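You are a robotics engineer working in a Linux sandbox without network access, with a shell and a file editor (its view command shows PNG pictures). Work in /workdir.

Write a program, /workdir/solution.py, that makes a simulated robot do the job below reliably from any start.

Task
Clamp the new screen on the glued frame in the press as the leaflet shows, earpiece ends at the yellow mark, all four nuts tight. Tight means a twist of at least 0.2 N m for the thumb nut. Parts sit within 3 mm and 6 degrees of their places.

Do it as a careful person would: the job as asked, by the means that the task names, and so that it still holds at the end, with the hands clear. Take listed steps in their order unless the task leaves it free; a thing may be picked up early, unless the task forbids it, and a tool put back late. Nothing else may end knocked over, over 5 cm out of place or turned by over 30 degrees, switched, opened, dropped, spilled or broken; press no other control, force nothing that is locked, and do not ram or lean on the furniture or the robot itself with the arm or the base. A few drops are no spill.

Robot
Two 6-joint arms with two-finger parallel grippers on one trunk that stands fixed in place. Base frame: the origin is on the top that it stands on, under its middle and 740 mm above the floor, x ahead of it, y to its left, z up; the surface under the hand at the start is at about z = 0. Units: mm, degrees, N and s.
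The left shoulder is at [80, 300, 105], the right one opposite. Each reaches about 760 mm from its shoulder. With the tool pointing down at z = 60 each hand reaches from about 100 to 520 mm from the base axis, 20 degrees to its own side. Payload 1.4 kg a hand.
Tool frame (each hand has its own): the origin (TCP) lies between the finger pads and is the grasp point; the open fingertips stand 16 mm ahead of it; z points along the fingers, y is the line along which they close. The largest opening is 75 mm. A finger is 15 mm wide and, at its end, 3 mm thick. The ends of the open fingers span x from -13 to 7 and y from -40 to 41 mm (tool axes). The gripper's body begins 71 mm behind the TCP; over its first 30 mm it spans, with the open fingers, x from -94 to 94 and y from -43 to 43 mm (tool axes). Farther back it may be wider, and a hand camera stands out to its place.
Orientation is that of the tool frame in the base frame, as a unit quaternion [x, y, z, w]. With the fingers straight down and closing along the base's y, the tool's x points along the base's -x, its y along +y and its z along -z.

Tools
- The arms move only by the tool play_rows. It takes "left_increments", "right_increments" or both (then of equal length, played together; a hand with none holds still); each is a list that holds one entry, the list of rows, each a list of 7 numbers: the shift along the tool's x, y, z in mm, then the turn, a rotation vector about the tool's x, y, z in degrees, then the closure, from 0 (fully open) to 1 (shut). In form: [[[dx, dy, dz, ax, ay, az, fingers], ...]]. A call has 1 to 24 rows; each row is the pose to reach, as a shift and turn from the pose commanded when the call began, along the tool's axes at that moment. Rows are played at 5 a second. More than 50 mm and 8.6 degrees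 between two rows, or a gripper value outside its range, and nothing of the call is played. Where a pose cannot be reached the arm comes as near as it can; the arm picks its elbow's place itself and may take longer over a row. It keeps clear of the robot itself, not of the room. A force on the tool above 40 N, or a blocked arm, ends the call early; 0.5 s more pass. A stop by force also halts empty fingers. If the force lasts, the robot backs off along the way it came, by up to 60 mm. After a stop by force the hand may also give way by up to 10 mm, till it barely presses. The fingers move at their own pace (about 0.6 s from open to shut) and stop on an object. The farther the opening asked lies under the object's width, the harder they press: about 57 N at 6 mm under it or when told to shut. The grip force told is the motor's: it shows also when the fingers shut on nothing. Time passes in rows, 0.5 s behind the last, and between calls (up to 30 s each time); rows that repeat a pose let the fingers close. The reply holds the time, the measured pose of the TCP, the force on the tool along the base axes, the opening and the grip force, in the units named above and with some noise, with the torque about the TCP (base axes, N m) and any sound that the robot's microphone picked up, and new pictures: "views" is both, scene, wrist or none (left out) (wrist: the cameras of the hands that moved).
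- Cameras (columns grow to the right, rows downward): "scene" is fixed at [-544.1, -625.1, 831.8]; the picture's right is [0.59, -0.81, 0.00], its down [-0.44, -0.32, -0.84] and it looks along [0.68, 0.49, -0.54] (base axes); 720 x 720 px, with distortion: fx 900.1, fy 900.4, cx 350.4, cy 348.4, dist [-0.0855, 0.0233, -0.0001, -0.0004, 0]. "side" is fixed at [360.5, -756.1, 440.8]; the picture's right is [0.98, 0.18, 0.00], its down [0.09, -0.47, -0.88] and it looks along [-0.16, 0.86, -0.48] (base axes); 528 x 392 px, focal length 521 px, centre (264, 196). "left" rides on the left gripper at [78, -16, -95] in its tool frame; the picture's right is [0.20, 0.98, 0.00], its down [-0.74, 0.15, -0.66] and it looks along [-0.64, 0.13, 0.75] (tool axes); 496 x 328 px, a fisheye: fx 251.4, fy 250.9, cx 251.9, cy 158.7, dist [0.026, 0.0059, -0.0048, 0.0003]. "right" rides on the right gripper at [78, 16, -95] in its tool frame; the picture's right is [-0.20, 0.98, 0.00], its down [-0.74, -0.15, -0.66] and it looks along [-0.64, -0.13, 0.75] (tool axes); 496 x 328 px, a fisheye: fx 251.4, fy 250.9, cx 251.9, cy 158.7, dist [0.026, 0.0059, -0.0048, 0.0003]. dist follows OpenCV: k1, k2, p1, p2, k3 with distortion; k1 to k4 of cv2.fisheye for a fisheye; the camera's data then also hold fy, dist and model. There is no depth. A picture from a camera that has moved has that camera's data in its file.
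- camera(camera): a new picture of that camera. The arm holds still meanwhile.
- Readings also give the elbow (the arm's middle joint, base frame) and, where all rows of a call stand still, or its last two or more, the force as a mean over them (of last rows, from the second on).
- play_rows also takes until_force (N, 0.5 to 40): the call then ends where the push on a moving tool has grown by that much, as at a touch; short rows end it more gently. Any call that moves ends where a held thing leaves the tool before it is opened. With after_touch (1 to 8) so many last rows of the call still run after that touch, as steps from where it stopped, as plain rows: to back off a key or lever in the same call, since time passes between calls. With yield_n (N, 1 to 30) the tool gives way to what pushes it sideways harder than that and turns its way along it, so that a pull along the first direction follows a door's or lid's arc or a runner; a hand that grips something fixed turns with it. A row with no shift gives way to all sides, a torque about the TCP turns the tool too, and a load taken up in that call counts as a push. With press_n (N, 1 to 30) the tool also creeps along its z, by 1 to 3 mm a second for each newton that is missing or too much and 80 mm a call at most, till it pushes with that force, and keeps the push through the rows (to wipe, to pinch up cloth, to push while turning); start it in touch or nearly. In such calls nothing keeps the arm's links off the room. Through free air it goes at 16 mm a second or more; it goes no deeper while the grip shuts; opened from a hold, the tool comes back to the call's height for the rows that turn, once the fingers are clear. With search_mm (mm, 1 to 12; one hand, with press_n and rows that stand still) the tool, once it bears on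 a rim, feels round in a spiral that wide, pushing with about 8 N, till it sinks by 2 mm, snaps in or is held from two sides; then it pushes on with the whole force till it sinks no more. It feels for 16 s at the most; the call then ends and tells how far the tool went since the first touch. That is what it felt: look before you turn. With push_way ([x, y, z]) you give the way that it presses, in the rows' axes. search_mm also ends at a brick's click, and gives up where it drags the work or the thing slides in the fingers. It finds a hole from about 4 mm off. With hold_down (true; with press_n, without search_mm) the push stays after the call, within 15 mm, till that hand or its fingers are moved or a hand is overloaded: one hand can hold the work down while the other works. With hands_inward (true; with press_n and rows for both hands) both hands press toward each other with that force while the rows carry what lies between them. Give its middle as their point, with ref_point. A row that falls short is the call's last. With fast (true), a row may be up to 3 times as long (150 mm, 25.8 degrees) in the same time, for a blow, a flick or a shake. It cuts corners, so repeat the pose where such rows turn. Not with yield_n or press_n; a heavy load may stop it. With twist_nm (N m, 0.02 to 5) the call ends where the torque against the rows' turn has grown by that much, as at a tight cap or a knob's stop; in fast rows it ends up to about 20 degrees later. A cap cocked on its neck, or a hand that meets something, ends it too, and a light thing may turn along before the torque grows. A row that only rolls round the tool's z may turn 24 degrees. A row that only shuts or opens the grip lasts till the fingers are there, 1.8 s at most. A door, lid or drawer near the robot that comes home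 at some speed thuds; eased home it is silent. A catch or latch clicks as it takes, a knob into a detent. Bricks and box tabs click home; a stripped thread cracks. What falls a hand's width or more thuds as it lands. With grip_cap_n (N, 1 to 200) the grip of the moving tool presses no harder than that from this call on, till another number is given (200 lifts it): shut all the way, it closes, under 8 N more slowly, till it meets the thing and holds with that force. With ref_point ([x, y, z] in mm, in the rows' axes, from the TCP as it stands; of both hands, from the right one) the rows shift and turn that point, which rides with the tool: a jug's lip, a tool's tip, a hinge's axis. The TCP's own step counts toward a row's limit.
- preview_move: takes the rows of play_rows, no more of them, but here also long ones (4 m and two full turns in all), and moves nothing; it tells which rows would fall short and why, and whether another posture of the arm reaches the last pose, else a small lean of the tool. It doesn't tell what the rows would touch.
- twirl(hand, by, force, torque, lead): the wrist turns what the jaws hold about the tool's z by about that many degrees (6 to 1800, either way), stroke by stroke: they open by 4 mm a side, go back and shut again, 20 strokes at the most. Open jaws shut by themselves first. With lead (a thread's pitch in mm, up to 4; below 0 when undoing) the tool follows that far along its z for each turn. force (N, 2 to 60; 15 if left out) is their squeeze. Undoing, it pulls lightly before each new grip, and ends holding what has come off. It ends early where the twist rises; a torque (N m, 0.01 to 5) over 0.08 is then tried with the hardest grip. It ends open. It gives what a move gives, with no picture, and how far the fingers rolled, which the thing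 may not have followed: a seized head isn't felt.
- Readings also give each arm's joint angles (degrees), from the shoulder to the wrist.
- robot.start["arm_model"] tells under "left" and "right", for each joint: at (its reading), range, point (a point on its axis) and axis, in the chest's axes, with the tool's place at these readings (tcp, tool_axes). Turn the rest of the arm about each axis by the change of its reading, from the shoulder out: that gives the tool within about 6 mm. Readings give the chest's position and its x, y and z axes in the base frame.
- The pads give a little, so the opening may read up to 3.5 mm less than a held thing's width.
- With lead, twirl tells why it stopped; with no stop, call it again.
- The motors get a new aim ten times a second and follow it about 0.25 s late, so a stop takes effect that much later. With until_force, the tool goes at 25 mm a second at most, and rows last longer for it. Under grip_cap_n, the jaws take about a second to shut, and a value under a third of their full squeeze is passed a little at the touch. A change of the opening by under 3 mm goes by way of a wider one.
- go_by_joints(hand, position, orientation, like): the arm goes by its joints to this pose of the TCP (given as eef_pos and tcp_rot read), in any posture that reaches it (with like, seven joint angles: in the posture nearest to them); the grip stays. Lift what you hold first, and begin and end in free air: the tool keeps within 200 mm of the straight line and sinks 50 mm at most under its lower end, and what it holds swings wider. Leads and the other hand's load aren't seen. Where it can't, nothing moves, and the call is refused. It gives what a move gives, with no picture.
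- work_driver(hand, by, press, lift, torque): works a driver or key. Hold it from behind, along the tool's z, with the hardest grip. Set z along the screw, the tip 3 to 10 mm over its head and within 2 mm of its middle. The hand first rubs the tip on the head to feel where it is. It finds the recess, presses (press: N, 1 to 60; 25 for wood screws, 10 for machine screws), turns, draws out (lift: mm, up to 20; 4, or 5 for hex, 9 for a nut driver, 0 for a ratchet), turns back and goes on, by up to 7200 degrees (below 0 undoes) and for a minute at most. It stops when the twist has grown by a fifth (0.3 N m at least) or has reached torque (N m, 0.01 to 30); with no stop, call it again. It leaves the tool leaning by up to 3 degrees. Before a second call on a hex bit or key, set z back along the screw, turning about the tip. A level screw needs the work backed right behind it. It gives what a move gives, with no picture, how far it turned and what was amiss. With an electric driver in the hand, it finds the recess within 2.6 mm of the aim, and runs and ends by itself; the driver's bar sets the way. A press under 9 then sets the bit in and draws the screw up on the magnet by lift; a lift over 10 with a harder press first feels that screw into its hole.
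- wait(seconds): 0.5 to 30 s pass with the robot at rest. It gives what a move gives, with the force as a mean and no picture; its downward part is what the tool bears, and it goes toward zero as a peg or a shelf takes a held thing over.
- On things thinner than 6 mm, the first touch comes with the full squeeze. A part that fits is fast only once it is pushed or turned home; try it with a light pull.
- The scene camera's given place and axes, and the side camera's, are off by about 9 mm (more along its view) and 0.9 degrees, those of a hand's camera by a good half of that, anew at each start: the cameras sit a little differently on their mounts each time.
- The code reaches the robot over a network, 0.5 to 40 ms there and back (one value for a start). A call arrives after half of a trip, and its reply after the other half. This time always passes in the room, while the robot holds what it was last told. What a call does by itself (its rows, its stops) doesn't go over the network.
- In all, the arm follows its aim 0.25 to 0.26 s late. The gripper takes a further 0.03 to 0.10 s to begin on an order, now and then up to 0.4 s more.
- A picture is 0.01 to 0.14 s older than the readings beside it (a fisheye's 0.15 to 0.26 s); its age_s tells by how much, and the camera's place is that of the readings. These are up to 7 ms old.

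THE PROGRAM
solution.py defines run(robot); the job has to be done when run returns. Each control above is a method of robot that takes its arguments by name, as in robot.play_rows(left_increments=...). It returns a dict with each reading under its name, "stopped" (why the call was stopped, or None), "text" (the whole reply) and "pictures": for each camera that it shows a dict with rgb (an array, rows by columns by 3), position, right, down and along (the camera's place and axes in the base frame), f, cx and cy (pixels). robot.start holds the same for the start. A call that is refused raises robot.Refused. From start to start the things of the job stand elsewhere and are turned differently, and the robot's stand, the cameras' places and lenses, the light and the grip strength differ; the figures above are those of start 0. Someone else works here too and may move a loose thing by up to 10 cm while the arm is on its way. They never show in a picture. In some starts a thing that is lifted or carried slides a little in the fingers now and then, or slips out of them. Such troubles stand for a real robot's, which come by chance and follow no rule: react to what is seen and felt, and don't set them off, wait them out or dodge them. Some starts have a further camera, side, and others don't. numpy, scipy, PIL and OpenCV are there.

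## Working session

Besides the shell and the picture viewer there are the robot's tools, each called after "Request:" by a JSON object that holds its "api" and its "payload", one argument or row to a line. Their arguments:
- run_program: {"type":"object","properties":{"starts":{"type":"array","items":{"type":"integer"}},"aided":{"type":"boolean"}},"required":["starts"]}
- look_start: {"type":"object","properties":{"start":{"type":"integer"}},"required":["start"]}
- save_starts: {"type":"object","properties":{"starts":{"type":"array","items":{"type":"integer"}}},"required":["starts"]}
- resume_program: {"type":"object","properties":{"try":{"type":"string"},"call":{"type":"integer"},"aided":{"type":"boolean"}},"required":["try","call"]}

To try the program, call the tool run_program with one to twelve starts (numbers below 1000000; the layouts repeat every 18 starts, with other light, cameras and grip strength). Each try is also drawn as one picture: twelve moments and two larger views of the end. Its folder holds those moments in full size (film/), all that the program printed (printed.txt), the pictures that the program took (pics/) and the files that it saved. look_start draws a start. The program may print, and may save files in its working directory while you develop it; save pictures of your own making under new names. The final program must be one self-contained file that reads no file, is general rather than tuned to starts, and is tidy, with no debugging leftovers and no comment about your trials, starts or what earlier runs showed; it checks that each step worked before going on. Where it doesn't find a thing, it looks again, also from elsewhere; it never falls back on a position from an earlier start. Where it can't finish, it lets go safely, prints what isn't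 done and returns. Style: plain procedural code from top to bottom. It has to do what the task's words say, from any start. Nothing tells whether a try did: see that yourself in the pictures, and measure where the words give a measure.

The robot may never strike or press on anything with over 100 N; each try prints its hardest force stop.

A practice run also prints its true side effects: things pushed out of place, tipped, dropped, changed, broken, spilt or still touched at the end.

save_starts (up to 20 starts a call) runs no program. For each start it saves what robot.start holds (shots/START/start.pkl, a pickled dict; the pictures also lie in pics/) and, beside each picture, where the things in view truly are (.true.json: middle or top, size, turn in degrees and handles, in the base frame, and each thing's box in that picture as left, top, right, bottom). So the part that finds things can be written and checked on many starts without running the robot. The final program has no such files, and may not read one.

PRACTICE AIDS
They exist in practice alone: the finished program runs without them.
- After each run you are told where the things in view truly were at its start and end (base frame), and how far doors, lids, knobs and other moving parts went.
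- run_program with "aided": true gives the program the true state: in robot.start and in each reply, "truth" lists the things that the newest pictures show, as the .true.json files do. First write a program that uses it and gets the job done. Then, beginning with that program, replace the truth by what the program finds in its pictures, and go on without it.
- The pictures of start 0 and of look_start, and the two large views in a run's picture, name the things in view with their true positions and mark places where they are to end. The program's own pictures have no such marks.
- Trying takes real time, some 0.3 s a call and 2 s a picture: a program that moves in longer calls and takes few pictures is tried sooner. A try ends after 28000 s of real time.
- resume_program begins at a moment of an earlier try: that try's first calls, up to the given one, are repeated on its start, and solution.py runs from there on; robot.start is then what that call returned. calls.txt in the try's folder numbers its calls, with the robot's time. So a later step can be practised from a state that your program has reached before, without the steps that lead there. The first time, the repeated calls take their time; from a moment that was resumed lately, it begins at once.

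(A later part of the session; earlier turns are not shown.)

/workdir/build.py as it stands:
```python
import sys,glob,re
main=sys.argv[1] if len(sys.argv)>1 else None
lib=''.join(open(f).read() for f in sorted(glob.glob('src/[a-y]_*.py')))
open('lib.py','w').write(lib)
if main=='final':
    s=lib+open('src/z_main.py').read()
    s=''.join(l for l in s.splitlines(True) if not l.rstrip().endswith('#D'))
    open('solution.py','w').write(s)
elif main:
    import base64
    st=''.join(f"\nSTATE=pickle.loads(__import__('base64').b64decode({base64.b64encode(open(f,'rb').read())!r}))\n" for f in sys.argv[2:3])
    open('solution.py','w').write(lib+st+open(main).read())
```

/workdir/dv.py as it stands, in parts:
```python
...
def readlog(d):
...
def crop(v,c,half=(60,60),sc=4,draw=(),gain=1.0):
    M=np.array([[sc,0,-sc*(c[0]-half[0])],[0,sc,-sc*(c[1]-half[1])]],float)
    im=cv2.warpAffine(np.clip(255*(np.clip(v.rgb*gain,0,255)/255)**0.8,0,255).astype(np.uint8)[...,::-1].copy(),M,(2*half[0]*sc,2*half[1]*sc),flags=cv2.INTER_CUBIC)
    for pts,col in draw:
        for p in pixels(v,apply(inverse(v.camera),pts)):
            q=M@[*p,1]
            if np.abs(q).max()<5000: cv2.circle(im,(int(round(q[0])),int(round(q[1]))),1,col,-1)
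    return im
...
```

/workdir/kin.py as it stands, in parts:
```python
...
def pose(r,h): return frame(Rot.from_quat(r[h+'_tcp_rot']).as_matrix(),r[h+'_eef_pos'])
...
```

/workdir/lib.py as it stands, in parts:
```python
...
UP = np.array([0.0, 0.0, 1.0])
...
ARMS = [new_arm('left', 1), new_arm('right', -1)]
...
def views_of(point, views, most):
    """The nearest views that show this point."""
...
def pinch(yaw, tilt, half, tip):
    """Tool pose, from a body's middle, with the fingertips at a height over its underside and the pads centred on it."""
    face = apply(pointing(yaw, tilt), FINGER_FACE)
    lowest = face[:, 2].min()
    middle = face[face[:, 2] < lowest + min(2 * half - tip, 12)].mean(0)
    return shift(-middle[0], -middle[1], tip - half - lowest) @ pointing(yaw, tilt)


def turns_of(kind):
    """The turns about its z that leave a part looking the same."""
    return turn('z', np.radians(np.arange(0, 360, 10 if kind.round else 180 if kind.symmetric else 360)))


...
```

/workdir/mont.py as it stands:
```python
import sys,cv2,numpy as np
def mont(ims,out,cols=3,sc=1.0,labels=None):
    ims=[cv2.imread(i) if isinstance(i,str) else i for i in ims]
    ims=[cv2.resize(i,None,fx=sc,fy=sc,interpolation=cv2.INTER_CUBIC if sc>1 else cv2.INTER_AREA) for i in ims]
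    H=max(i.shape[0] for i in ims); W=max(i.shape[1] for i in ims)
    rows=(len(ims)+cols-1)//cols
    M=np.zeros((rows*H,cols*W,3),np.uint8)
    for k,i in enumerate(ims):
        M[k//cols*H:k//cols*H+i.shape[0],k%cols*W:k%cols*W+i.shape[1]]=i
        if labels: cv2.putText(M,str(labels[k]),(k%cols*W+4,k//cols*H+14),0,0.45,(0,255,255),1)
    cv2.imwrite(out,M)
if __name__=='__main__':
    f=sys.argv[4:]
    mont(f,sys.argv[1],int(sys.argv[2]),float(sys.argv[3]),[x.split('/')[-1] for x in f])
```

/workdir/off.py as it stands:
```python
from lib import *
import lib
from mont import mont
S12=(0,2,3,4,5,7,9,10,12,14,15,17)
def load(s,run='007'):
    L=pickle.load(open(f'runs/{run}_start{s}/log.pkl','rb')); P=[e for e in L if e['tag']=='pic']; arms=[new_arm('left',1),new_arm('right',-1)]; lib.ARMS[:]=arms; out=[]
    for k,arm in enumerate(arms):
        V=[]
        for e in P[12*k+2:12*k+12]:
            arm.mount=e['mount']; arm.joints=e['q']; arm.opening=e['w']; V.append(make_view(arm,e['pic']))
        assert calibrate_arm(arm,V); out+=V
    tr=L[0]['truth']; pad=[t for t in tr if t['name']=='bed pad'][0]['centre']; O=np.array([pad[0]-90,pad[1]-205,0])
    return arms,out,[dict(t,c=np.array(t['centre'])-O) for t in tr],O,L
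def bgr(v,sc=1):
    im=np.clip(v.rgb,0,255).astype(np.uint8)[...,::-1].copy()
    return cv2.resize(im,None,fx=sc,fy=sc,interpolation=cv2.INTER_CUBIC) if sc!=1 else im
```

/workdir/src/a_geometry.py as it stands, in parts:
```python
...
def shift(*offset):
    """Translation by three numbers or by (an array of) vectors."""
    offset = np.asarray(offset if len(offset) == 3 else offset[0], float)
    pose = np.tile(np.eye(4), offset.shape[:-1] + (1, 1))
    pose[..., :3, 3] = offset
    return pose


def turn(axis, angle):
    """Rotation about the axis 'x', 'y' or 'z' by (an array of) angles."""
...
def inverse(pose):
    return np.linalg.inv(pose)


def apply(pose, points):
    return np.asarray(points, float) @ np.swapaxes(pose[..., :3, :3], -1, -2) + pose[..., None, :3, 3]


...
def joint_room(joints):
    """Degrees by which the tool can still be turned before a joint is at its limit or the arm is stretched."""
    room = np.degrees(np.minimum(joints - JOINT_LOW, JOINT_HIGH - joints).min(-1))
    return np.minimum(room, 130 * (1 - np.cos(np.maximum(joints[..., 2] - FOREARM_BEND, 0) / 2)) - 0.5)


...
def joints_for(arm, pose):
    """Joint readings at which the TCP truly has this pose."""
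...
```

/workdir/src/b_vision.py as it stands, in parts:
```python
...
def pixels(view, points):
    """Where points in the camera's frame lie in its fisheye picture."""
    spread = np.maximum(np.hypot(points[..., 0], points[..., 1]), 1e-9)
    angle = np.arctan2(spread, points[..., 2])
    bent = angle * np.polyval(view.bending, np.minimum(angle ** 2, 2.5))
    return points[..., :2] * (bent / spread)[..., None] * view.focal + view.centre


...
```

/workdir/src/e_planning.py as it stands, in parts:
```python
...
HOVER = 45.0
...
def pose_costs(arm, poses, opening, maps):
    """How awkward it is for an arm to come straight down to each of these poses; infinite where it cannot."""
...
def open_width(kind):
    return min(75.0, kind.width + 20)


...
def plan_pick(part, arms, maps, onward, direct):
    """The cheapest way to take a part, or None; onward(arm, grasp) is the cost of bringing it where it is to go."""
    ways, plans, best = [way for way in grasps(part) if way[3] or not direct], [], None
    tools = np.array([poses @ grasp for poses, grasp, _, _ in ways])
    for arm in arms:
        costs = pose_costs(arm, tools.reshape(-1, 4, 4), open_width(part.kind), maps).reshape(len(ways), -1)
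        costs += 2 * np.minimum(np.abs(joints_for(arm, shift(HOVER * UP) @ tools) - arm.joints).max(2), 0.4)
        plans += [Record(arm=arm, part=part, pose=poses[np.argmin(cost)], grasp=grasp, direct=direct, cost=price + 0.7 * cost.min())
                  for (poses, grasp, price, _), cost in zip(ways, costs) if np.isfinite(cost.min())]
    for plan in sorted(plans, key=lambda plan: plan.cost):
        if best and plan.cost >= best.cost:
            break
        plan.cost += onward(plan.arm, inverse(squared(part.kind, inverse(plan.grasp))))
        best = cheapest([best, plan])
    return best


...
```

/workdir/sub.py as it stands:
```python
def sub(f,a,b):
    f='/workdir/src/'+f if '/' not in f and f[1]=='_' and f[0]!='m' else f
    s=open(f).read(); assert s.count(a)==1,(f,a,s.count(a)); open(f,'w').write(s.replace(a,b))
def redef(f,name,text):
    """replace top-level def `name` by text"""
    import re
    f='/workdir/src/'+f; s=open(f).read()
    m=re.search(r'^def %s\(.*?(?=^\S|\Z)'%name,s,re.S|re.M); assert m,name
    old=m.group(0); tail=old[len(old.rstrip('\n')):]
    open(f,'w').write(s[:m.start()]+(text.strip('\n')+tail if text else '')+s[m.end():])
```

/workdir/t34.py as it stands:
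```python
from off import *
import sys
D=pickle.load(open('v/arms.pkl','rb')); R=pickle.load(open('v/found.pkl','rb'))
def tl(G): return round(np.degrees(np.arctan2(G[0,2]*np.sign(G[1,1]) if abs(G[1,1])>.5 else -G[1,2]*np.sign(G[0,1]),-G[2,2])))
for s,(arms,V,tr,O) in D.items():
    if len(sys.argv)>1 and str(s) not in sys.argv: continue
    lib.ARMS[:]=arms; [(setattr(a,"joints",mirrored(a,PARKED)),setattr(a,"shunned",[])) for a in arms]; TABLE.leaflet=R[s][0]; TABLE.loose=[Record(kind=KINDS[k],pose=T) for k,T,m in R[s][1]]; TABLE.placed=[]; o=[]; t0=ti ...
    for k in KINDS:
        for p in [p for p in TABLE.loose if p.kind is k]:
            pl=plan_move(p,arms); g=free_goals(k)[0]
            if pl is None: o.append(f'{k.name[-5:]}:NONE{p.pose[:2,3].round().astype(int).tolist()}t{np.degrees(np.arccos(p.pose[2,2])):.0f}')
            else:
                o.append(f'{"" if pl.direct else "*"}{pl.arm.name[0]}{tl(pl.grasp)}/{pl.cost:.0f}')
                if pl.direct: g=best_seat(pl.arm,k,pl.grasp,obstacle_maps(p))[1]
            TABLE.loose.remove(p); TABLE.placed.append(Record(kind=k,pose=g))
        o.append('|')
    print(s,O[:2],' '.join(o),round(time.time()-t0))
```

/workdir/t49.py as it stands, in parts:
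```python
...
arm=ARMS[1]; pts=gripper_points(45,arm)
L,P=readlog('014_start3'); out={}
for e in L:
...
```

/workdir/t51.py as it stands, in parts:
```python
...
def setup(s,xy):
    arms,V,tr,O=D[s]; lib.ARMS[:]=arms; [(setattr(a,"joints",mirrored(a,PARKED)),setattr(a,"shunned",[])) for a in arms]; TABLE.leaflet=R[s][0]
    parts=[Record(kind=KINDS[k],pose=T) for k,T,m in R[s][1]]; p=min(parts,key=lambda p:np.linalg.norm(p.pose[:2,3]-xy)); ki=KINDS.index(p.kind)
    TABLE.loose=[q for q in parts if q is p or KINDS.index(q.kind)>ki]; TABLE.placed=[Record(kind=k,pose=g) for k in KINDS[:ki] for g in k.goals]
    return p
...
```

View /workdir/start0/pics/000_scene.png

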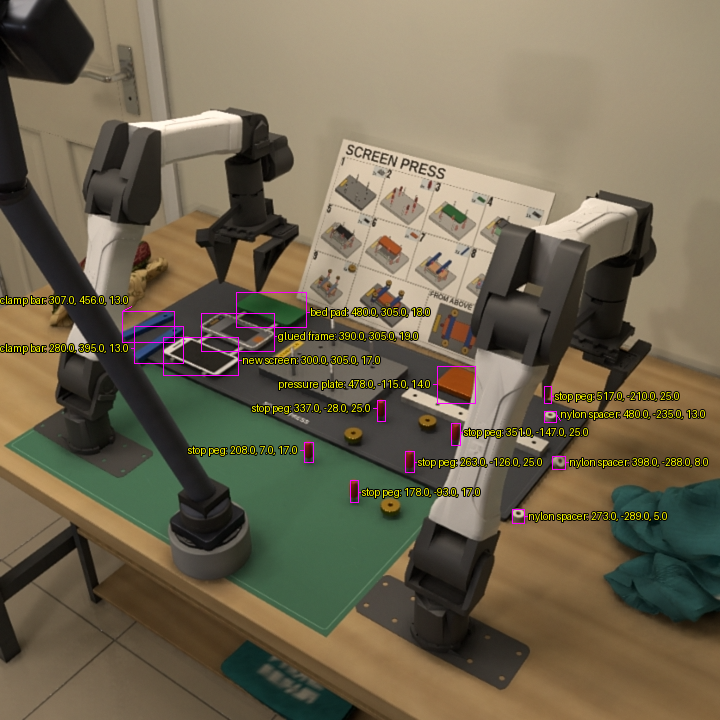

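```bash
cd /workdir && python3 - <<'E'
from sub import *
sub('e_planning.py','''    tools = np.array([poses @ grasp for poses, grasp, _, _ in ways])
    for arm in arms:
        costs = pose_costs(arm, tools.reshape(-1, 4, 4), open_width(part.kind), maps).reshape(len(ways), -1)
        costs += 2 * np.minimum(np.abs(joints_for(arm, shift(HOVER * UP) @ tools) - arm.joints).max(2), 0.4)
''','''    tools = np.vstack([poses @ grasp for poses, grasp, _, _ in ways])
    for arm in arms:
        detours = np.minimum(np.abs(joints_for(arm, shift(HOVER * UP) @ tools) - arm.joints).max(1), 0.4)
        costs = (pose_costs(arm, tools, open_width(part.kind), maps) + 2 * detours).reshape(len(ways), -1)
''')
E
python3 build.py && (timeout 550 python3 t34.py 0 2 3 4 5 7 > /tmp/a.txt & timeout 550 python3 t34.py 9 10 12 14 15 17 > /tmp/b.txt; wait; cat /tmp/a.txt /tmp/b.txt)
```

```text
0 [390. 100.] l7/1 l0/1 r14/2 l0/1 l21/2 l35/3 | l14/3 | l14/3 | l7/3 | r28/5 | l7/1 l7/1 | r21/1 r28/2 r35/3 l35/3 | l35/2 l21/1 l14/2 l21/2 | 7
2 [390. 100.] r14/1 r-10/3 r21/2 r35/3 r28/5 l21/2 | l14/3 | l14/3 | l7/3 | r28/5 | l7/1 l14/1 | l7/1 r21/1 pacer:NONE[222, -246]t90 *r-51/9 | l28/2 l44/4 l28/2 l28/3 | 13
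3 [340. 100.] r7/1 l7/1 l0/1 l21/2 l7/1 r21/2 | l14/3 | l14/2 | l7/3 | r28/3 | l7/1 l7/1 | r14/1 l14/1 l21/1 r28/2 | l7/1 l0/1 r35/3 l14/1 | 6
4 [340. 150.] l7/1 l7/1 r40/3 l7/1 l14/2 *l-56/16 | l14/3 | l14/2 | l7/3 | r35/4 | l7/1 l7/1 | r21/2 r35/5 l7/1 *r-55/8 | l7/1 l7/1 l7/1 b nut:NONE[95, 494]t45 | 18
5 [390. 100.] r21/1 r28/3 r-10/3 l40/3 l21/3 l-10/2 | l14/3 | l14/3 | l7/3 | l7/2 | l28/3 l14/1 | l7/1 r21/1 *l-46/9 r35/3 | l35/2 l21/1 l28/2 l28/3 | 17
7 [390.  50.] r7/1 r7/2 r21/2 r28/2 r28/5 r44/6 | l14/3 | l14/3 | l7/4 | r21/4 | l7/1 l7/3 | r14/1 l7/1 l28/3 r-20/3 | r28/2 l28/2 l35/4 l28/3 | 5
9 [390. 100.] l7/1 l21/2 r48/5 r21/2 l35/3 *l-43/14 | l14/3 | l14/3 | l7/3 | r28/5 | l14/3 l7/1 | l7/1 r21/2 l7/1 r35/3 | l21/1 l28/2 l40/4 l21/2 | 9
10 [390. -50.] r7/1 r14/1 r7/1 r7/2 l28/3 r35/4 | l21/3 | l21/3 | l21/4 | plate:NONE[147, -297]t11 | l14/1 l35/3 | r7/1 r7/1 r14/1 r28/2 | r0/2 r14/5 l35/4 r-10/5 | 12
12 [390. 100.] l7/1 r21/2 l21/2 r-10/2 l7/2 r40/3 | l14/3 | l14/3 | l7/3 | r35/5 | l7/1 l7/1 | l7/1 r21/2 *l-46/9 r35/3 | l7/1 l28/2 l14/1 l21/2 | 11
14 [340.  50.] r7/1 l28/2 r7/1 r7/2 r21/4 l48/5 | l14/3 | l14/2 | l7/3 | r28/5 | r48/8 l7/1 | r7/1 r21/2 r21/1 l7/1 | l7/1 r14/1 r28/2 r35/4 | 7
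15 [340. 100.] l28/2 r7/1 l7/1 r7/2 l7/2 r14/2 | l14/3 | l14/2 | l7/3 | r28/3 | l7/1 l7/1 | l7/1 l7/1 l14/1 l21/2 | l0/1 l40/3 l7/1 l35/7 | 9
17 [340. -50.] r7/1 l7/1 r7/1 r7/1 r0/2 r-10/10 | l14/3 | l14/3 | l14/4 | r7/3 | l7/1 l28/2 | r0/1 r-10/1 l21/2 r21/1 | r7/1 r7/1 r7/1 r21/1 | 5
```

```bash
cd /workdir && ls -la --time-style=full-iso runs/007_start0 runs/007_start17 runs/009_start15 | grep -v state_ | head -50; for d in runs/007_*; do tail -1 $d/calls.txt | cut -c1-100; done; grep "== call" runs/009_start15/notes.txt; cat t51.py; cat dv.py
```

```text
runs/007_start0:
total 16016
drwxr-xr-x  4 agent agent     4096 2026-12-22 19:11:12.356342715 +0000 .
drwxr-xr-x 38 agent agent     4096 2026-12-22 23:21:07.112975169 +0000 ..
-rw-r--r--  1 agent agent     1551 1970-01-01 00:00:00.000000000 +0000 calls.txt
drwxr-xr-x  2 agent agent     4096 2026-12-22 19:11:12.348342714 +0000 film
-rw-r--r--  1 agent agent  1103703 1970-01-01 00:00:00.000000000 +0000 film.png
-rw-r--r--  1 agent agent 15238061 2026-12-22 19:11:05.600342430 +0000 log.pkl
-rw-r--r--  1 agent agent       61 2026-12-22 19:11:03.648342348 +0000 notes.txt
drwxr-xr-x  2 agent agent     4096 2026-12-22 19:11:05.583454760 +0000 pics
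-rw-r--r--  1 agent agent        0 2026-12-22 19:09:05.744670305 +0000 printed.txt
-rw-r--r--  1 agent agent    25282 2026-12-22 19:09:05.345815400 +0000 solution.py

runs/007_start17:
total 16040
drwxr-xr-x  4 agent agent     4096 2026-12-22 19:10:20.408340524 +0000 .
drwxr-xr-x 38 agent agent     4096 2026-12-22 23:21:07.112975169 +0000 ..
-rw-r--r--  1 agent agent     1551 1970-01-01 00:00:00.000000000 +0000 calls.txt
drwxr-xr-x  2 agent agent     4096 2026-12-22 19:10:20.396340523 +0000 film
-rw-r--r--  1 agent agent  1127178 1970-01-01 00:00:00.000000000 +0000 film.png
-rw-r--r--  1 agent agent 15238089 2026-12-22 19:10:10.416340102 +0000 log.pkl
-rw-r--r--  1 agent agent       61 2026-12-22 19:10:07.972339999 +0000 notes.txt
drwxr-xr-x  2 agent agent     4096 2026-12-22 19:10:10.398396589 +0000 pics
-rw-r--r--  1 agent agent        0 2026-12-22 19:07:59.085515347 +0000 printed.txt
-rw-r--r--  1 agent agent    25282 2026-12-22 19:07:58.746120444 +0000 solution.py

runs/009_start15:
total 12240
drwxr-xr-x  4 agent agent     4096 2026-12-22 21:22:37.312675289 +0000 .
drwxr-xr-x 38 agent agent     4096 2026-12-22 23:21:07.112975169 +0000 ..
-rw-r--r--  1 agent agent    13655 1970-01-01 00:00:00.000000000 +0000 calls.txt
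drwxr-xr-x  2 agent agent     4096 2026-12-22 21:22:37.260675287 +0000 film
-rw-r--r--  1 agent agent  1134952 1970-01-01 00:00:00.000000000 +0000 film.png
-rw-r--r--  1 agent agent 10327041 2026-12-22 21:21:44.038073016 +0000 log.pkl
-rw-r--r--  1 agent agent    26644 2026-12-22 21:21:44.041624499 +0000 notes.txt
drwxr-xr-x  2 agent agent    16384 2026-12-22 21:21:38.063545453 +0000 pics
-rw-r--r--  1 agent agent        0 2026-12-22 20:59:28.764616722 +0000 printed.txt
-rw-r--r--  1 agent agent    72027 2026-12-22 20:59:28.436324190 +0000 solution.py
77 125.8 s play_rows
77 124.3 s play_rows
77 125.6 s play_rows
77 123.7 s play_rows
77 125.8 s play_rows
77 126.0 s play_rows
77 124.7 s play_rows
77 123.9 s play_rows
77 124.3 s play_rows
77 123.4 s play_rows
77 123.0 s play_rows
77 124.8 s play_rows
== call 54 t 96.0 21:01:32
== call 73 t 142.3 21:02:25
== call 94 t 184.0 21:03:22
== call 115 t 226.7 21:04:25
== call 144 t 304.4 21:06:19
== call 167 t 351.0 21:06:59
== call 194 t 411.8 21:08:02
== call 217 t 464.2 21:08:53
== call 237 t 501.6 21:09:33
== call 257 t 539.0 21:10:11
== call 284 t 603.3 21:11:53
== call 361 t 759.8 21:13:58
== call 386 t 816.5 21:14:52
== call 408 t 859.7 21:15:24
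== call 431 t 916.0 21:16:21
== call 451 t 952.5 21:16:48
== call 473 t 1010.5 21:17:51
== call 555 t 1193.8 21:20:15
== call 605 t 1298.5 21:21:19
== call 620 t 1333.8 21:21:44
from off import *
import sys
D=pickle.load(open('v/arms.pkl','rb')); R=pickle.load(open('v/found.pkl','rb'))
def tl(G): return round(np.degrees(np.arctan2(G[0,2]*np.sign(G[1,1]) if abs(G[1,1])>.5 else -G[1,2]*np.sign(G[0,1]),-G[2,2])))
def setup(s,xy):
    arms,V,tr,O=D[s]; lib.ARMS[:]=arms; [(setattr(a,"joints",mirrored(a,PARKED)),setattr(a,"shunned",[])) for a in arms]; TABLE.leaflet=R[s][0]
    parts=[Record(kind=KINDS[k],pose=T) for k,T,m in R[s][1]]; p=min(parts,key=lambda p:np.linalg.norm(p.pose[:2,3]-xy)); ki=KINDS.index(p.kind)
    TABLE.loose=[q for q in parts if q is p or KINDS.index(q.kind)>ki]; TABLE.placed=[Record(kind=k,pose=g) for k in KINDS[:ki] for g in k.goals]
    return p
if __name__=='__main__':
  for s,xy in((2,(222,-246)),(9,(217,-246)),(4,(-167,-101)),(9,(-67,384)),(10,(147,-297)),(10,(-78,-379)),(17,(-206,-272))):
    p=setup(s,xy); maps=obstacle_maps(p); print('##',s,p.kind.name,p.pose[:3,3],'leaflet',TABLE.leaflet[:3,3],'feet',[foot_of(a)[:2,3].round() for a in ARMS],'near',[(q.kind.name[-5:],(q.pose[:2,3]-p.pose[:2,3]).round().tolist()) for q in TABLE.loose if q is not p and np.linalg.norm(q.pose[:2,3]-p.pose[:2,3])<130]); res=[]
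    for arm in ARMS:
        pts=gripper_points(open_width(p.kind),arm); rem=ramp(np.linalg.norm(pts-[0,0,10],axis=1),15,90)
        for poses,G,price in grasps(p):
            T=poses@G; room=np.minimum(joint_room(joints_for(arm,T)),joint_room(joints_for(arm,shift(HOVER*UP)@T))+2)
            for t,r in zip(T,room):
                if r>-3:
                    pl=apply(t,pts); gap=pl[:,2]-height_at(maps[0],pl)-3*rem; k=gap.argmin()
                    res.append((min(gap[k],0)+min(r-1.5,0),arm.name,tl(G),round(r,1),round(gap[k],1),pts[k].round(),pl[k].round(),G))
    res.sort(key=lambda r:-r[0])
    for r in res[:4]: print('  ',*r[1:7],'seat',[round(best_seat(a,p.kind,r[7],maps)[0],1) for a in ARMS if a.name==r[1]])
from lib import *
import lib,glob,re,os
from mont import mont
from PIL import Image
KN={k.name:k for k in KINDS}
def readlog(d):
    L=[]
    with open(f'runs/{d}/log.pkl','rb') as f:
        while True:
            try: L.append(pickle.load(f))
            except Exception: break
    files=[f for f in sorted(glob.glob(f'runs/{d}/pics/*.png'),key=lambda f:int(os.path.basename(f).split('_')[0])) if re.search('_(left|right).png',f) and not os.path.basename(f).startswith('000_')]
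    P=[]
    for i,e in enumerate(L):
        if e['tag']=='pic': e['truth']=L[i-1].get('truth'); e['t']=L[i-1].get('t'); e['i']=i; P.append(e)
    if len(files)>len(P): files=files[-len(P):] if P and not np.array_equal(np.array(Image.open(files[0]))[100,100:140,:3],P[0]['sig']) else files
    for e,f in zip(P,files): e['file']=f; e['call']=int(os.path.basename(f).split('_')[0])
    return L,P
def view_of(e,state=None):
    restore(state or e['state']); arm=[a for a in ARMS if a.name==e['h']][0]; arm.joints=e['q']; arm.opening=e['w']
    return arm,make_view(arm,dict(e['pic'],rgb=np.array(Image.open(e['file']))[...,:3]))
def crop(v,c,half=(60,60),sc=4,draw=(),gain=1.0):
    M=np.array([[sc,0,-sc*(c[0]-half[0])],[0,sc,-sc*(c[1]-half[1])]],float)
    im=cv2.warpAffine(np.clip(255*(np.clip(v.rgb*gain,0,255)/255)**0.8,0,255).astype(np.uint8)[...,::-1].copy(),M,(2*half[0]*sc,2*half[1]*sc),flags=cv2.INTER_CUBIC)
    for pts,col in draw:
        for p in pixels(v,apply(inverse(v.camera),pts)):
            q=M@[*p,1]
            if np.abs(q).max()<5000: cv2.circle(im,(int(round(q[0])),int(round(q[1]))),1,col,-1)
    return im
def tcp_px(v,p=(0,0,16)): return pixels(v,apply(inverse(v.arm.mount),[p]))[0]
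def overlay(arm,v):
    d=[(np.vstack([ring(3,24,h,12) for h in HOLES]+[ring(3,STUD_TOP,s,12) for s in STUDS]),(0,255,0))]
    if arm.held:
        T=tool_pose(arm)@arm.held.pose; k=arm.held.kind
        d.append((sample_line(outline(apply(T,k.body),v.camera[:3,3]),2)[0],(255,255,0)))
        if k is PEG: d.append((apply(T,ring(2.5,-22,count=12)),(0,255,255)))
        for r,c in k.bores: d.append((apply(T,ring(r,k.half,c,12)),(0,255,255)))
    return d
def sheet(P,idx,half=(55,55),sc=3,cols=4,out='v/a.png',over=True,at=(0,0,16)):
    ims=[]
    for i in idx:
        arm,v=view_of(P[i]); ims.append(crop(v,tcp_px(v,at),half,sc,overlay(arm,v) if over else ()))
    mont(ims,out,cols,1,[f"{i} c{P[i]['call']}" for i in idx])
```

```bash
cd /workdir && for d in runs/007_*; do echo $d $(stat -c %y $d/solution.py | cut -c12-19) $(stat -c %y $d/log.pkl | cut -c12-19); done; sed -i 's/for poses,G,price in grasps(p)/for poses,G,price,sq in grasps(p)/; s/for s,xy in((2,(222,-246)).*):$/for s,xy in((2,(222,-246)),(10,(147,-297))):/' t51.py; python3 t51.py
```

```text
runs/007_start0 19:09:05 19:11:05
runs/007_start10 19:07:58 19:10:09
runs/007_start12 19:07:58 19:10:09
runs/007_start14 19:08:27 19:10:31
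runs/007_start15 19:07:57 19:10:06
runs/007_start17 19:07:58 19:10:10
runs/007_start2 19:09:05 19:11:00
runs/007_start3 19:08:30 19:10:35
runs/007_start4 19:09:10 19:11:02
runs/007_start5 19:09:06 19:11:02
runs/007_start7 19:08:31 19:10:34
runs/007_start9 19:08:25 19:10:29
## 2 spacer [ 222.21 -245.78    7.99] leaflet [157.09   6.2    6.67] feet [array([-342.,  203.]), array([-327., -399.])] near []
   left -118 -0.5 -8.3 [  98.  -35. -101.] [ 240. -204.  157.] seat [np.float64(inf)]
   left 62 -0.5 -8.3 [  98.  -35. -101.] [ 240. -204.  157.] seat [np.float64(inf)]
   right -45 27.2 -17.9 [-78.  40. -46.] [ 217. -206.  105.] seat [np.float64(inf)]
   right 135 27.2 -17.9 [-78.  40. -46.] [ 217. -206.  105.] seat [np.float64(inf)]
## 10 pressure plate [ 146.73 -297.02   11.95] leaflet [160.98  15.71   6.16] feet [array([-318.,  348.]), array([-332., -250.])] near []
   left 0 -0.5 2.5 [  6. -38.  16.] [ 110. -286.   11.] seat [np.float64(inf)]
   left 0 -0.5 2.7 [  6. -38.  16.] [ 109. -293.   12.] seat [np.float64(inf)]
   left 0 -0.5 2.8 [  6. -38.  16.] [ 109. -300.   12.] seat [np.float64(inf)]
   left 0 -0.5 0.7 [  6. -40.  16.] [ 107. -286.   10.] seat [np.float64(inf)]
```

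```bash
cd /workdir && sed -i 's/if r>-3:/if r>-0.4:/; s/for r in res\[:4\]/print(p.pose); print([t for t in D[s][2] if np.linalg.norm(t["c"][:2]-xy)<20])\n    for r in res[:6]/' t51.py; python3 t51.py; python3 - <<'E'
from dv import *
import pickle
D=pickle.load(open('v/arms.pkl','rb')); ims=[]
for s,p in ((2,(222,-246,8)),(10,(147,-297,12)),(4,(95,494,10))):
    arms,V,tr,O=D[s]; lib.ARMS[:]=arms
    for v in views_of(np.array(p,float),V,2):
        ims.append(crop(v,pixels(v,apply(inverse(v.camera),[p]))[0],(70,60),3))
mont(ims,'v/a.png',3,1)
E
```

```text
## 2 spacer [ 222.21 -245.78    7.99] leaflet [157.09   6.2    6.67] feet [array([-342.,  203.]), array([-327., -399.])] near []
[[   0.      0.32    0.95  222.21]
 [  -0.      0.95   -0.32 -245.78]
 [  -1.      0.      0.      7.99]
 [   0.      0.      0.      1.  ]]
[{'name': 'nylon spacer', 'centre': [610.0, -146.0, 5.0], 'size': [16.0, 16.0, 9.0], 'yaw': -148.0, 'tilt': 0, 'foot_top_z': [0.0, 9.0], 'c': array([ 220., -246.,    5.])}]
   right -45 27.2 -17.9 [-78.  40. -46.] [ 217. -206.  105.] seat [np.float64(inf)]
   right 135 27.2 -17.9 [-78.  40. -46.] [ 217. -206.  105.] seat [np.float64(inf)]
   right 132 24.1 -27.6 [-98.  36. -51.] [ 231. -205.  123.] seat [np.float64(inf)]
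   right -48 24.1 -27.6 [-98.  36. -51.] [ 231. -205.  123.] seat [np.float64(inf)]
   right -41 25.5 -38.7 [-78.  40. -46.] [ 229. -206.  105.] seat [np.float64(inf)]
   right 139 25.5 -38.7 [-78.  40. -46.] [ 229. -206.  105.] seat [np.float64(inf)]
## 10 pressure plate [ 146.73 -297.02   11.95] leaflet [160.98  15.71   6.16] feet [array([-318.,  348.]), array([-332., -250.])] near []
[[  -0.98   -0.08    0.19  146.73]
 [   0.09   -1.      0.   -297.02]
 [   0.18    0.02    0.98   11.95]
 [   0.      0.      0.      1.  ]]
[{'name': 'pressure plate', 'centre': [536.0, -347.0, 12.0], 'size': [124.0, 58.0, 12.0], 'yaw': 85.0, 'tilt': 11, 'foot_top_z': [0.0, 24.0], 'c': array([ 146., -297.,   12.])}]Traceback (most recent call last):
  File "<stdin>", line 6, in <module>
  File "/workdir/lib.py", line 772, in views_of
    for view in views:
                ^^^^^
TypeError: 'NoneType' object is not iterable
```

View /workdir/v/a.png

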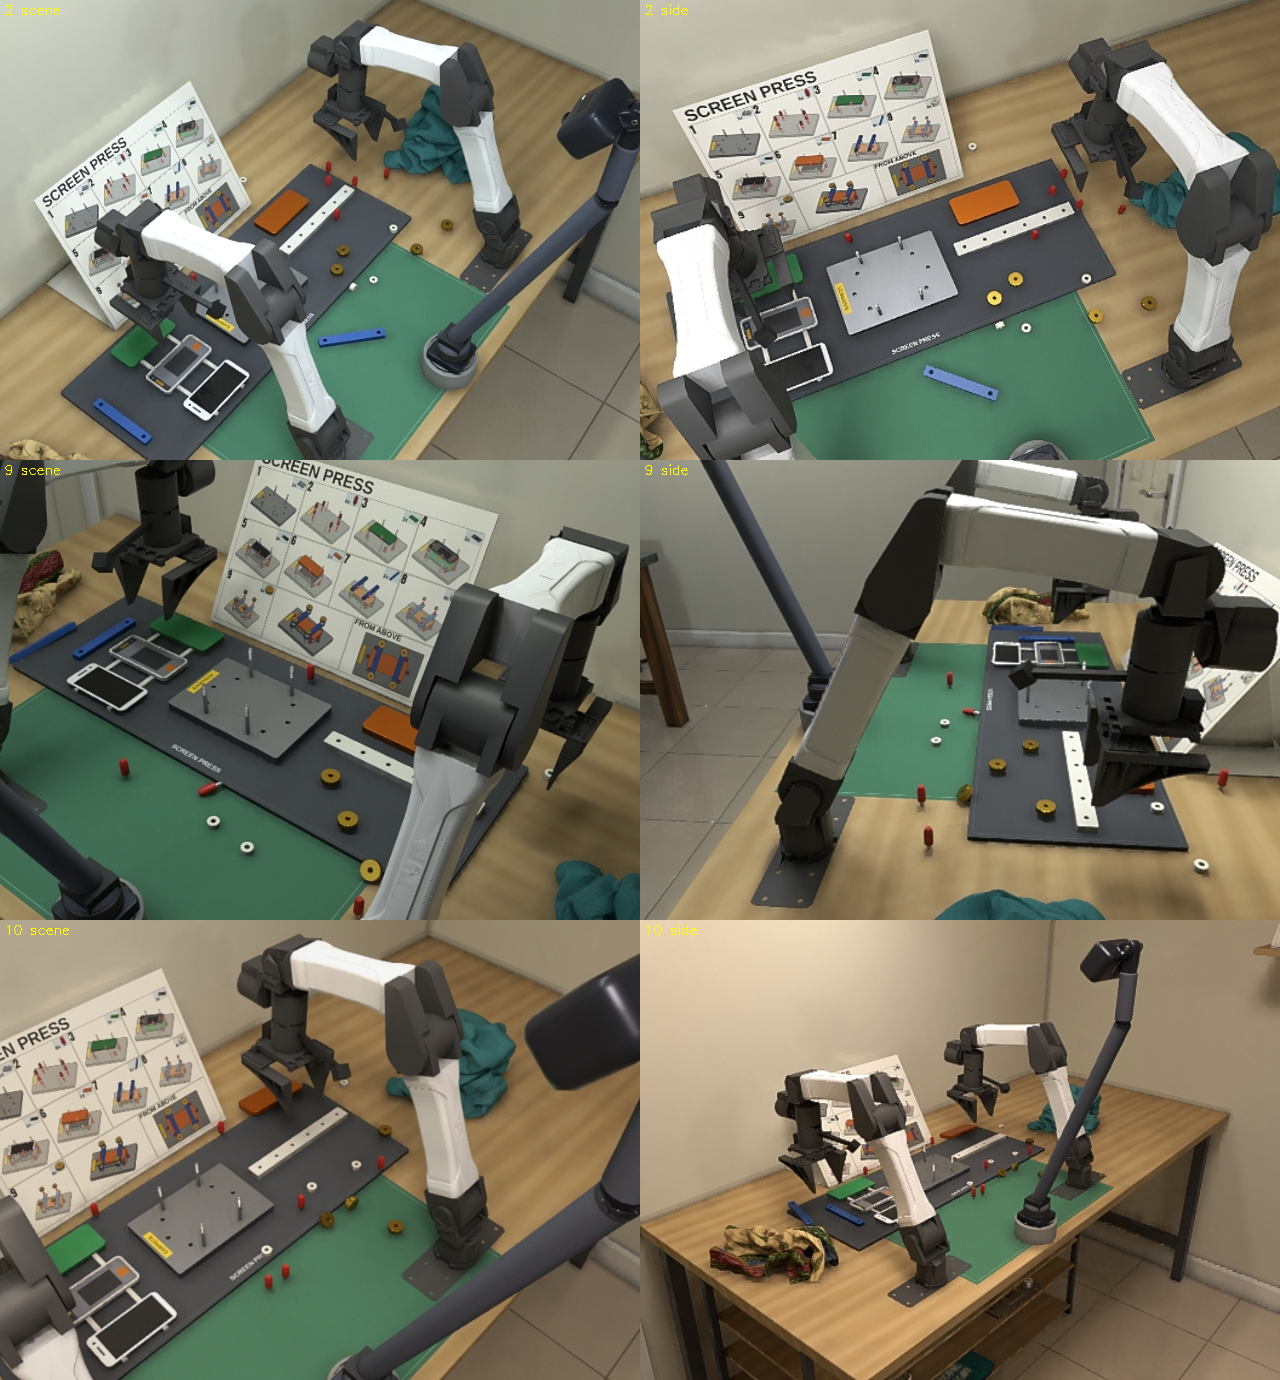

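```bash
cd /workdir && cat > t52.py <<'E'
from t51 import *
p=setup(10,(147,-297)); arm=ARMS[1]; print(np.degrees(arm.error[:10]),arm.error[10:13])
for roll in (0,-5,5,-10,10,-15,15):
  for tilt in (-20,0,20):
    o=[]
    for P in p.pose@turns_of(p.kind):
        T=P@turn('y',np.radians(roll))@pinch(90,tilt,6,2); q=joints_for(arm,T); o+=[np.degrees(q).round(),round(joint_room(q),1),round(joint_room(joints_for(arm,shift(0,0,45)@T)),1)]
    print(roll,tilt,*o)
E
python3 t52.py
```

```text
[-0.39 -0.73 -0.71 -0.37 -0.84 -0.7   0.79  0.48 -0.08 -0.32] [ -5.7  -13.49  -0.14]
0 -20 [-16.  76.  14. 105. -16.  80.] -17.1 -21.7 [  6.  76.  14. 105.  20. -78.] -17.0 -21.6
0 0 [ -9.  73.  14. 104.   3.  86.] -16.2 -20.7 [ -0.  73.  14. 104.   1. -85.] -16.2 -20.7
0 20 [ -3.  73.  14. 106.  22.  93.] -17.5 -22.0 [ -7.  73.  14. 106. -17. -92.] -17.5 -22.0
-5 -20 [-15.  77.  14. 109. -15.  80.] -20.9 -25.3 [  6.  75.  14. 101.  21. -78.] -13.1 -17.8
-5 0 [ -9.  74.  14. 108.   3.  86.] -20.1 -24.4 [  0.  68.  24.  95.   2. -85.] -7.3 -16.9
-5 20 [ -3.  74.  14. 109.  21.  93.] -21.3 -25.7 [ -7.  71.  14. 102. -18. -92.] -13.7 -18.3
5 -20 [-16.  75.  14. 101. -17.  79.] -13.2 -17.9 [  6.  77.  14. 109.  19. -79.] -20.8 -25.3
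5 0 [-10.  66.  25.  94.   2.  86.] -6.5 -16.9 [ -0.  74.  14. 108.   1. -85.] -20.0 -24.4
5 20 [-3. 68. 22. 98. 22. 93.] -9.6 -18.2 [ -7.  74.  14. 109. -17. -91.] -21.3 -25.6
-10 -20 [-15.  78.  14. 113. -14.  81.] -24.6 -28.9 [  7.  60.  44.  82.  22. -78.] 4.1 -6.7
-10 0 [ -9.  75.  14. 112.   3.  87.] -23.8 -28.1 [  0.  55.  48.  79.   2. -85.] 5.1 -4.2
-10 20 [ -3.  75.  14. 113.  21.  93.] -25.0 -29.3 [ -7.  55.  46.  82. -18. -92.] 4.5 -8.5
10 -20 [-16.  60.  44.  82. -18.  78.] 3.9 -7.9 [  5.  78.  14. 113.  18. -79.] -24.5 -28.9
10 0 [-10.  54.  48.  79.   2.  85.] 5.3 -3.8 [ -0.  76.  14. 112.   1. -85.] -23.8 -28.0
10 20 [-2. 54. 48. 80. 22. 93.] 5.1 -6.1 [ -7.  75.  14. 113. -17. -91.] -24.9 -29.2
-15 -20 [-15.  79.  14. 116. -14.  82.] -28.2 -32.4 [  7.  53.  57.  71.  23. -77.] 8.8 5.1
-15 0 [ -9.  77.  14. 116.   4.  87.] -27.5 -31.7 [  0.  48.  61.  68.   2. -85.] 10.4 6.1
-15 20 [ -3.  76.  14. 117.  21.  93.] -28.7 -32.8 [ -7.  47.  60.  70. -18. -92.] 9.9 5.4
15 -20 [-16.  53.  57.  71. -19.  78.] 8.6 4.8 [  5.  79.  14. 116.  18. -80.] -28.2 -32.4
15 0 [-10.  47.  61.  68.   1.  85.] 10.6 6.2 [ -0.  77.  14. 115.   0. -85.] -27.4 -31.6
15 20 [-2. 47. 61. 69. 22. 93.] 10.5 6.0 [ -7.  76.  14. 116. -17. -91.] -28.5 -32.6
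```

```bash
cd /workdir && cat summ.py; python3 - <<'E'
from dv import *
L,P=readlog('014_start3'); T=[e['text'] for e in L if e['tag']=='preview']
import collections
print(collections.Counter(re.sub(r'[\d.]+','N',t)[:400] for t in T).most_common(4))
E
grep -v "settle\|travel\|bearings" runs/009_start15/notes.txt | sed -n '60,175p' | cut -c1-220
```

```text
import sys,re
# compact one-line-per-attempt summary of notes.txt
for d in sys.argv[1:]:
    print('##',d); line=''
    for l in open(f'runs/{d}/notes.txt'):
        l=re.sub(r'\s+',' ',l.strip()).replace('[ ','[').replace(' ]',']'); l=re.sub(r'(\.\d)\d+',r'\1',l)
        if l.startswith('=='): print(line); line='c'+l.split()[2]
        elif l.startswith(('travel','bearings','settle','held','goal','grip','close fit')): pass
        elif l.startswith('stop:'): line+=' | STOP '+l[6:][-150:].replace('; the commanded pose is now the measured one','').replace('it sank and bears again, or is held from two sides','sank').replace('tool went since the first touch','')[-90:]
        elif l.startswith(('entered','seated')): line+=' | '+l[0]+l[l.index('['):l.index(']')+1]
        else: line+=' | '+l[:110]
    print(line)
[("right hand would fall short: row N, N, N, N, N, N (row N: the arm would meet the robot's body; short by N mm and N degrees; no clear posture reaches the last pose from here)", 17), ("right hand would fall short: row N, N, N, N, N (row N: the arm would meet the robot's body; short by N mm and N degrees; no clear posture reaches the last pose from here)", 16), ("right hand would fall short: row N, N, N, N (row N: the arm would meet the robot's body; short by N mm and N degrees; no clear posture reaches the last pose from here)", 13), ('every row is in reach', 10)]
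  stop: stopped in row 3 (left hand): it sank and bears again, or is held from two sides; the commanded pose is now the measured one ['the left tool went since the first touch: [0.1, -2.2, -9.9]']
  seated [ 0.29  1.81 -1.46] [0.  0.2 0. ]
  placed [-0.04 -0.48  0.18] 0.87 87 0.88
== call 194 t 411.8 21:08:02
bed pad left [ 91.69 205.42  18.  ] True 3.31 7.0
  close fit [-1.51  0.87  0.  ] ((0.91), (1.0), (1.0))
  grip 56.9 [ 0.1 -0.1  0.1]
  goal [ 0.  0. 27.] 2.7
  held 191 198 0.85 [ 0.67 -0.03 -0.28  0.07  0.01  0.06] slid 0.86 [ 0.7  -0.03 -0.34  0.08  0.02  0.06]
  held 189 198 0.86 [ 0.08 -0.04 -0.16  0.07  0.03  0.05] slid 0.87 [ 0.1  -0.05 -0.22  0.07  0.04  0.05]
  entered [-0.2  -0.21 -1.43] [ 1.3 -1.  -0.5]
  seated [-0.19  0.58 -2.21] [0.  0.3 0.2]
  placed [-0.07 -0.32  0.63] 0.85 144 1.0
== call 217 t 464.2 21:08:53
glued frame left [  0.07 205.31  18.5 ] True 3.26 7.0
  close fit [-0.34 -0.03  0.  ] ((0.84), (1.02), (1.0))
  grip 57.3 [0.3 0.2 0.1]
  goal [ 0.   0.  33.5] 2.7
  held 111 211 0.5 [ 0.28 -0.06 -0.55  0.02  0.16 -0.08] slid 0.51 [ 0.35 -0.08 -0.87  0.04  0.03 -0.08]
  held 98 210 0.43 [-1.46 -0.11 -0.29  0.03  0.19 -0.11] slid 0.43 [-1.5  -0.11 -0.19  0.04  0.23 -0.11]
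  entered [-0.67  0.62 -2.09] [-0.9 -0.2 -1.4]
  seated [-0.36  0.3  -3.2 ] [-0.3 -0.4  0.9]
  placed [-0.18  0.75  0.28] 0.74 143 0.88
== call 237 t 501.6 21:09:33
new screen left [-91.01 204.72  17.  ] True 3.26 7.0
  close fit [ 0.74 -0.08  0.  ] ((0.9), (1.06), (1.0))
  grip 56.8 [0.2 0.2 1.4]
  goal [ 0.  0. 39.] 2.7
  held 137 195 0.65 [-0.4  -0.1  -0.14  0.04  0.32  0.12] slid 0.66 [-0.43 -0.08 -0.08  0.03  0.32  0.1 ]
  held 157 195 0.75 [ 0.04 -0.1   0.09 -0.01 -0.05  0.14] slid 0.75 [ 0.02 -0.1   0.14 -0.01 -0.06  0.14]
  entered [ 0.58 -0.07  1.25] [-0.3 -0.2 -0.5]
  seated [-0.89  1.49 -3.14] [0.3 0.1 2.8]
  placed [-0.02  1.3   0.17] 0.88 140 0.9
== call 257 t 539.0 21:10:11
pressure plate right [ 137.39 -288.72   13.95] True 4.0 35.0
  close fit [ 0.37 -0.01  0.06] ((0.89), (1.0), (0.99))
  grip 57.6 [-0.2  0.7  1.3]
  goal [ 0.  0. 47.] 1.31
  held 172 196 0.71 [-1.66  0.05  0.83  0.14 -0.05  0.18] slid 0.72 [-2.11  0.01  1.61  0.22 -0.03  0.14]
  held 153 196 0.6 [0.04 0.01 0.08 0.02 0.48 0.21] slid 0.6 [-0.01 -0.02  0.23  0.01  0.54  0.18]
  entered [ 1.01  1.72 -4.16] [ 0.7 -0.5  1.4]
  stop: stopped in row 3 (right hand): it sank and bears again, or is held from two sides; the commanded pose is now the measured one ['the right tool went since the first touch: [1.9, 2.8, -5.9]']
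  seated [-0.23 -1.86 -5.35] [ 0.6 -1.  -0.2]
  placed [-0.05 -1.38 -1.89] 0.89 145 1.0
== call 284 t 603.3 21:11:53
clamp bar left [  0.33 355.35  13.  ] True 0.56 7.0
  close fit [-0.56 -0.16  0.  ] ((0.88), (1.0), (1.0))
  grip 16.9 [-0.7 -0.6 -0.5]
  goal [ 0. 38. 58.] 0.0
  held 161 172 0.84 [ 0.15 -0.   -0.45 -0.05 -0.49  0.28] slid 0.84 [ 0.17 -0.01 -0.49 -0.07 -0.49  0.28]
  held 163 172 0.82 [ 0.11  0.01 -0.34 -0.02  0.29  0.23] slid 0.83 [ 0.18 -0.02 -0.53 -0.02  0.4   0.21]
  entered [-0.01  0.35 -0.44] [-0.3 -0.2 -0.9]
  seated [ 0.73  0.12 -6.83] [-0.6 -0.6  2.8]
SETBACK the clamp bar did not go home
  held 166 172 0.85 [ 0.01 -0.01 -0.12 -0.03  0.27  0.19] slid 0.85 [ 0.07 -0.02 -0.27 -0.03  0.37  0.18]
  set down 2.45 [-230.    0.    5.] 1.0
  held 157 171 0.82 [-0.08  0.21  0.61 -0.2  -0.6   0.31] slid 0.82 [-0.2   0.26  0.96 -0.19 -0.81  0.35]
== call 361 t 759.8 21:13:58
clamp bar left [-230.75   -1.61    5.  ] True 0.56 7.0
  close fit [-1.44  1.64  0.  ] ((0.88), (1.0), (1.0))
  grip 17.1 [ 0.1 -0.2 -0.1]
  goal [ 0. 38. 58.] 0.0
  held 164 172 0.81 [-0.57  0.   -0.9  -0.02 -0.47  0.16] slid 0.81 [-0.48 -0.03 -1.16 -0.02 -0.35  0.13]
  held 161 173 0.8 [ 0.06 -0.02 -0.27  0.02  0.17  0.12] slid 0.81 [ 0.13 -0.04 -0.43  0.01  0.27  0.1 ]
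  entered [-0.13 -0.51 -5.04] [ 0.  -0.5  1.5]
  stop: stopped in row 3 (left hand): it sank and bears again, or is held from two sides; the commanded pose is now the measured one ['the left tool went since the first touch: [-0.5, -1.8, -24.8]']
  seated [-0.66 -0.89  0.3 ] [0.5 0.1 0.5]
  placed [-1.01  0.45 -0.54] 0.73 130 1.0
== call 386 t 816.5 21:14:52
clamp bar left [ -0.1 305.6  13. ] True 0.6 7.0
  close fit [-0.5  -0.07  0.  ] ((0.88), (1.0), (1.0))
  grip 17.1 [ 0.  -0.4  0. ]
  goal [  0. -38.  58.] 0.03
  held 162 172 0.84 [-0.34 -0.04 -0.06  0.07 -0.14  0.29] slid 0.84 [-0.37 -0.03  0.01  0.07 -0.18  0.3 ]
  held 164 172 0.82 [ 0.03 -0.03  0.11  0.04 -0.07  0.28] slid 0.82 [ 0.   -0.03  0.17  0.06 -0.1   0.29]
  entered [-0.25 -0.28 -0.47] [ 0.3  0.3 -0.2]
  seated [-0.47 -0.12 -2.23] [-0.2  0.2 -1. ]
  placed [-0.51  0.45 -1.3 ] 0.74 138 1.0
== call 408 t 859.7 21:15:24
spacer left [ -40.03 -125.64   12.5 ] True 0.72 7.0
  close fit [ 0.09 -0.99  0.  ] ((0.67), (0.77), (1.0))
  grip 14.8 [0.5 0.  0.1]
  goal [-52.  -38.   67.5] 0.7
  held 50 63 0.71 [-0.54  0.1  -0.22 -0.   -0.16  0.  ] slid 0.74 [-0.18  0.08 -0.56 -0.01 -1.79  0.  ]
  held 54 63 0.73 [ 0.02  0.09 -0.13 -0.02 -0.16  0.  ] slid 0.74 [ 0.51  0.04 -0.67 -0.02 -1.78  0.  ]
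  entered [ 1.2  -0.37 -4.32] [-0.8  0.1  1.8]
  stop: None ['the left tool went since the first touch: [1.5, -0.4, -3.8]']
  seated [-0.25 -0.12 -0.2 ] [0.7 0.3 1. ]
  placed [-1.55  0.02 -0.73] 0.77 68 0.75
== call 431 t 916.0 21:16:21
spacer left [  70.64 -122.88   12.5 ] True 1.02 14.0
  close fit [-0.03 -0.71  0.  ] ((0.64), (0.7), (1.0))
  grip 14.7 [ 0.1 -0.2  0.1]
  goal [-52.   38.   67.5] 0.0
  held 38 61 0.54 [-0.7   0.16 -0.76 -0.01  0.16  0.01] slid 0.58 [ 0.59 -0.03 -2.77 -0.    0.47 -0.  ]
  held 26 63 0.39 [ 0.16  0.05 -0.14 -0.01  0.12  0.  ] slid 0.39 [-0.45  0.06  0.94 -0.    5.06  0.  ]
  entered [-0.06  0.   -0.5 ] [-0.6  0.  -0.9]
  seated [ 0.12 -0.19 -0.27] [-0.2 -0.5  0.1]
  placed [ 0.29  1.28 -0.75] 0.93 66 0.61
== call 451 t 952.5 21:16:48
spacer left [-186.67 -296.74    4.5 ] True 1.38 21.0
  close fit [-0.21  0.24  0.  ] ((0.79), (0.77), (1.0))
  grip 13.7 [ 0.3 -0.4  0.8]
  goal [52.  38.  67.5] 0.03
  held 24 61 0.33 [-0.42  0.03 -0.08  0.01  0.19 -0.  ] slid 0.28 [ 0.82 -0.07  8.3   0.05 19.53 -0.02]
  held 37 61 0.42 [-0.63 -0.02  0.03 -0.    0.14 -0.  ] slid 0.49 [-1.97  0.06  1.95  0.01  3.79  0.  ]
  entered [ 0.03  0.75 -3.78] [-0.5  0.5  0.8]
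  stop: None ['the left tool went since the first touch: [0.4, -0.1, -1.2]']
  seated [-0.31  0.5  -0.96] [ 0.7 -0.9 -1. ]
  placed [-1.04  0.75 -0.97] 0.85 69 0.66
== call 473 t 1010.5 21:17:51
spacer right [-196.14 -199.9     7.83] True 8.29 59.91
  close fit [ 1.42 -0.69 -3.33] ((0.85), (1.0), (1.0))
  close fit [0.12 0.23 0.  ] ((0.7), (0.71), (1.0))
  grip 13.7 [-0.3 -0.5  0.6]
  goal [ 52.  -38.   67.5] 0.65
```

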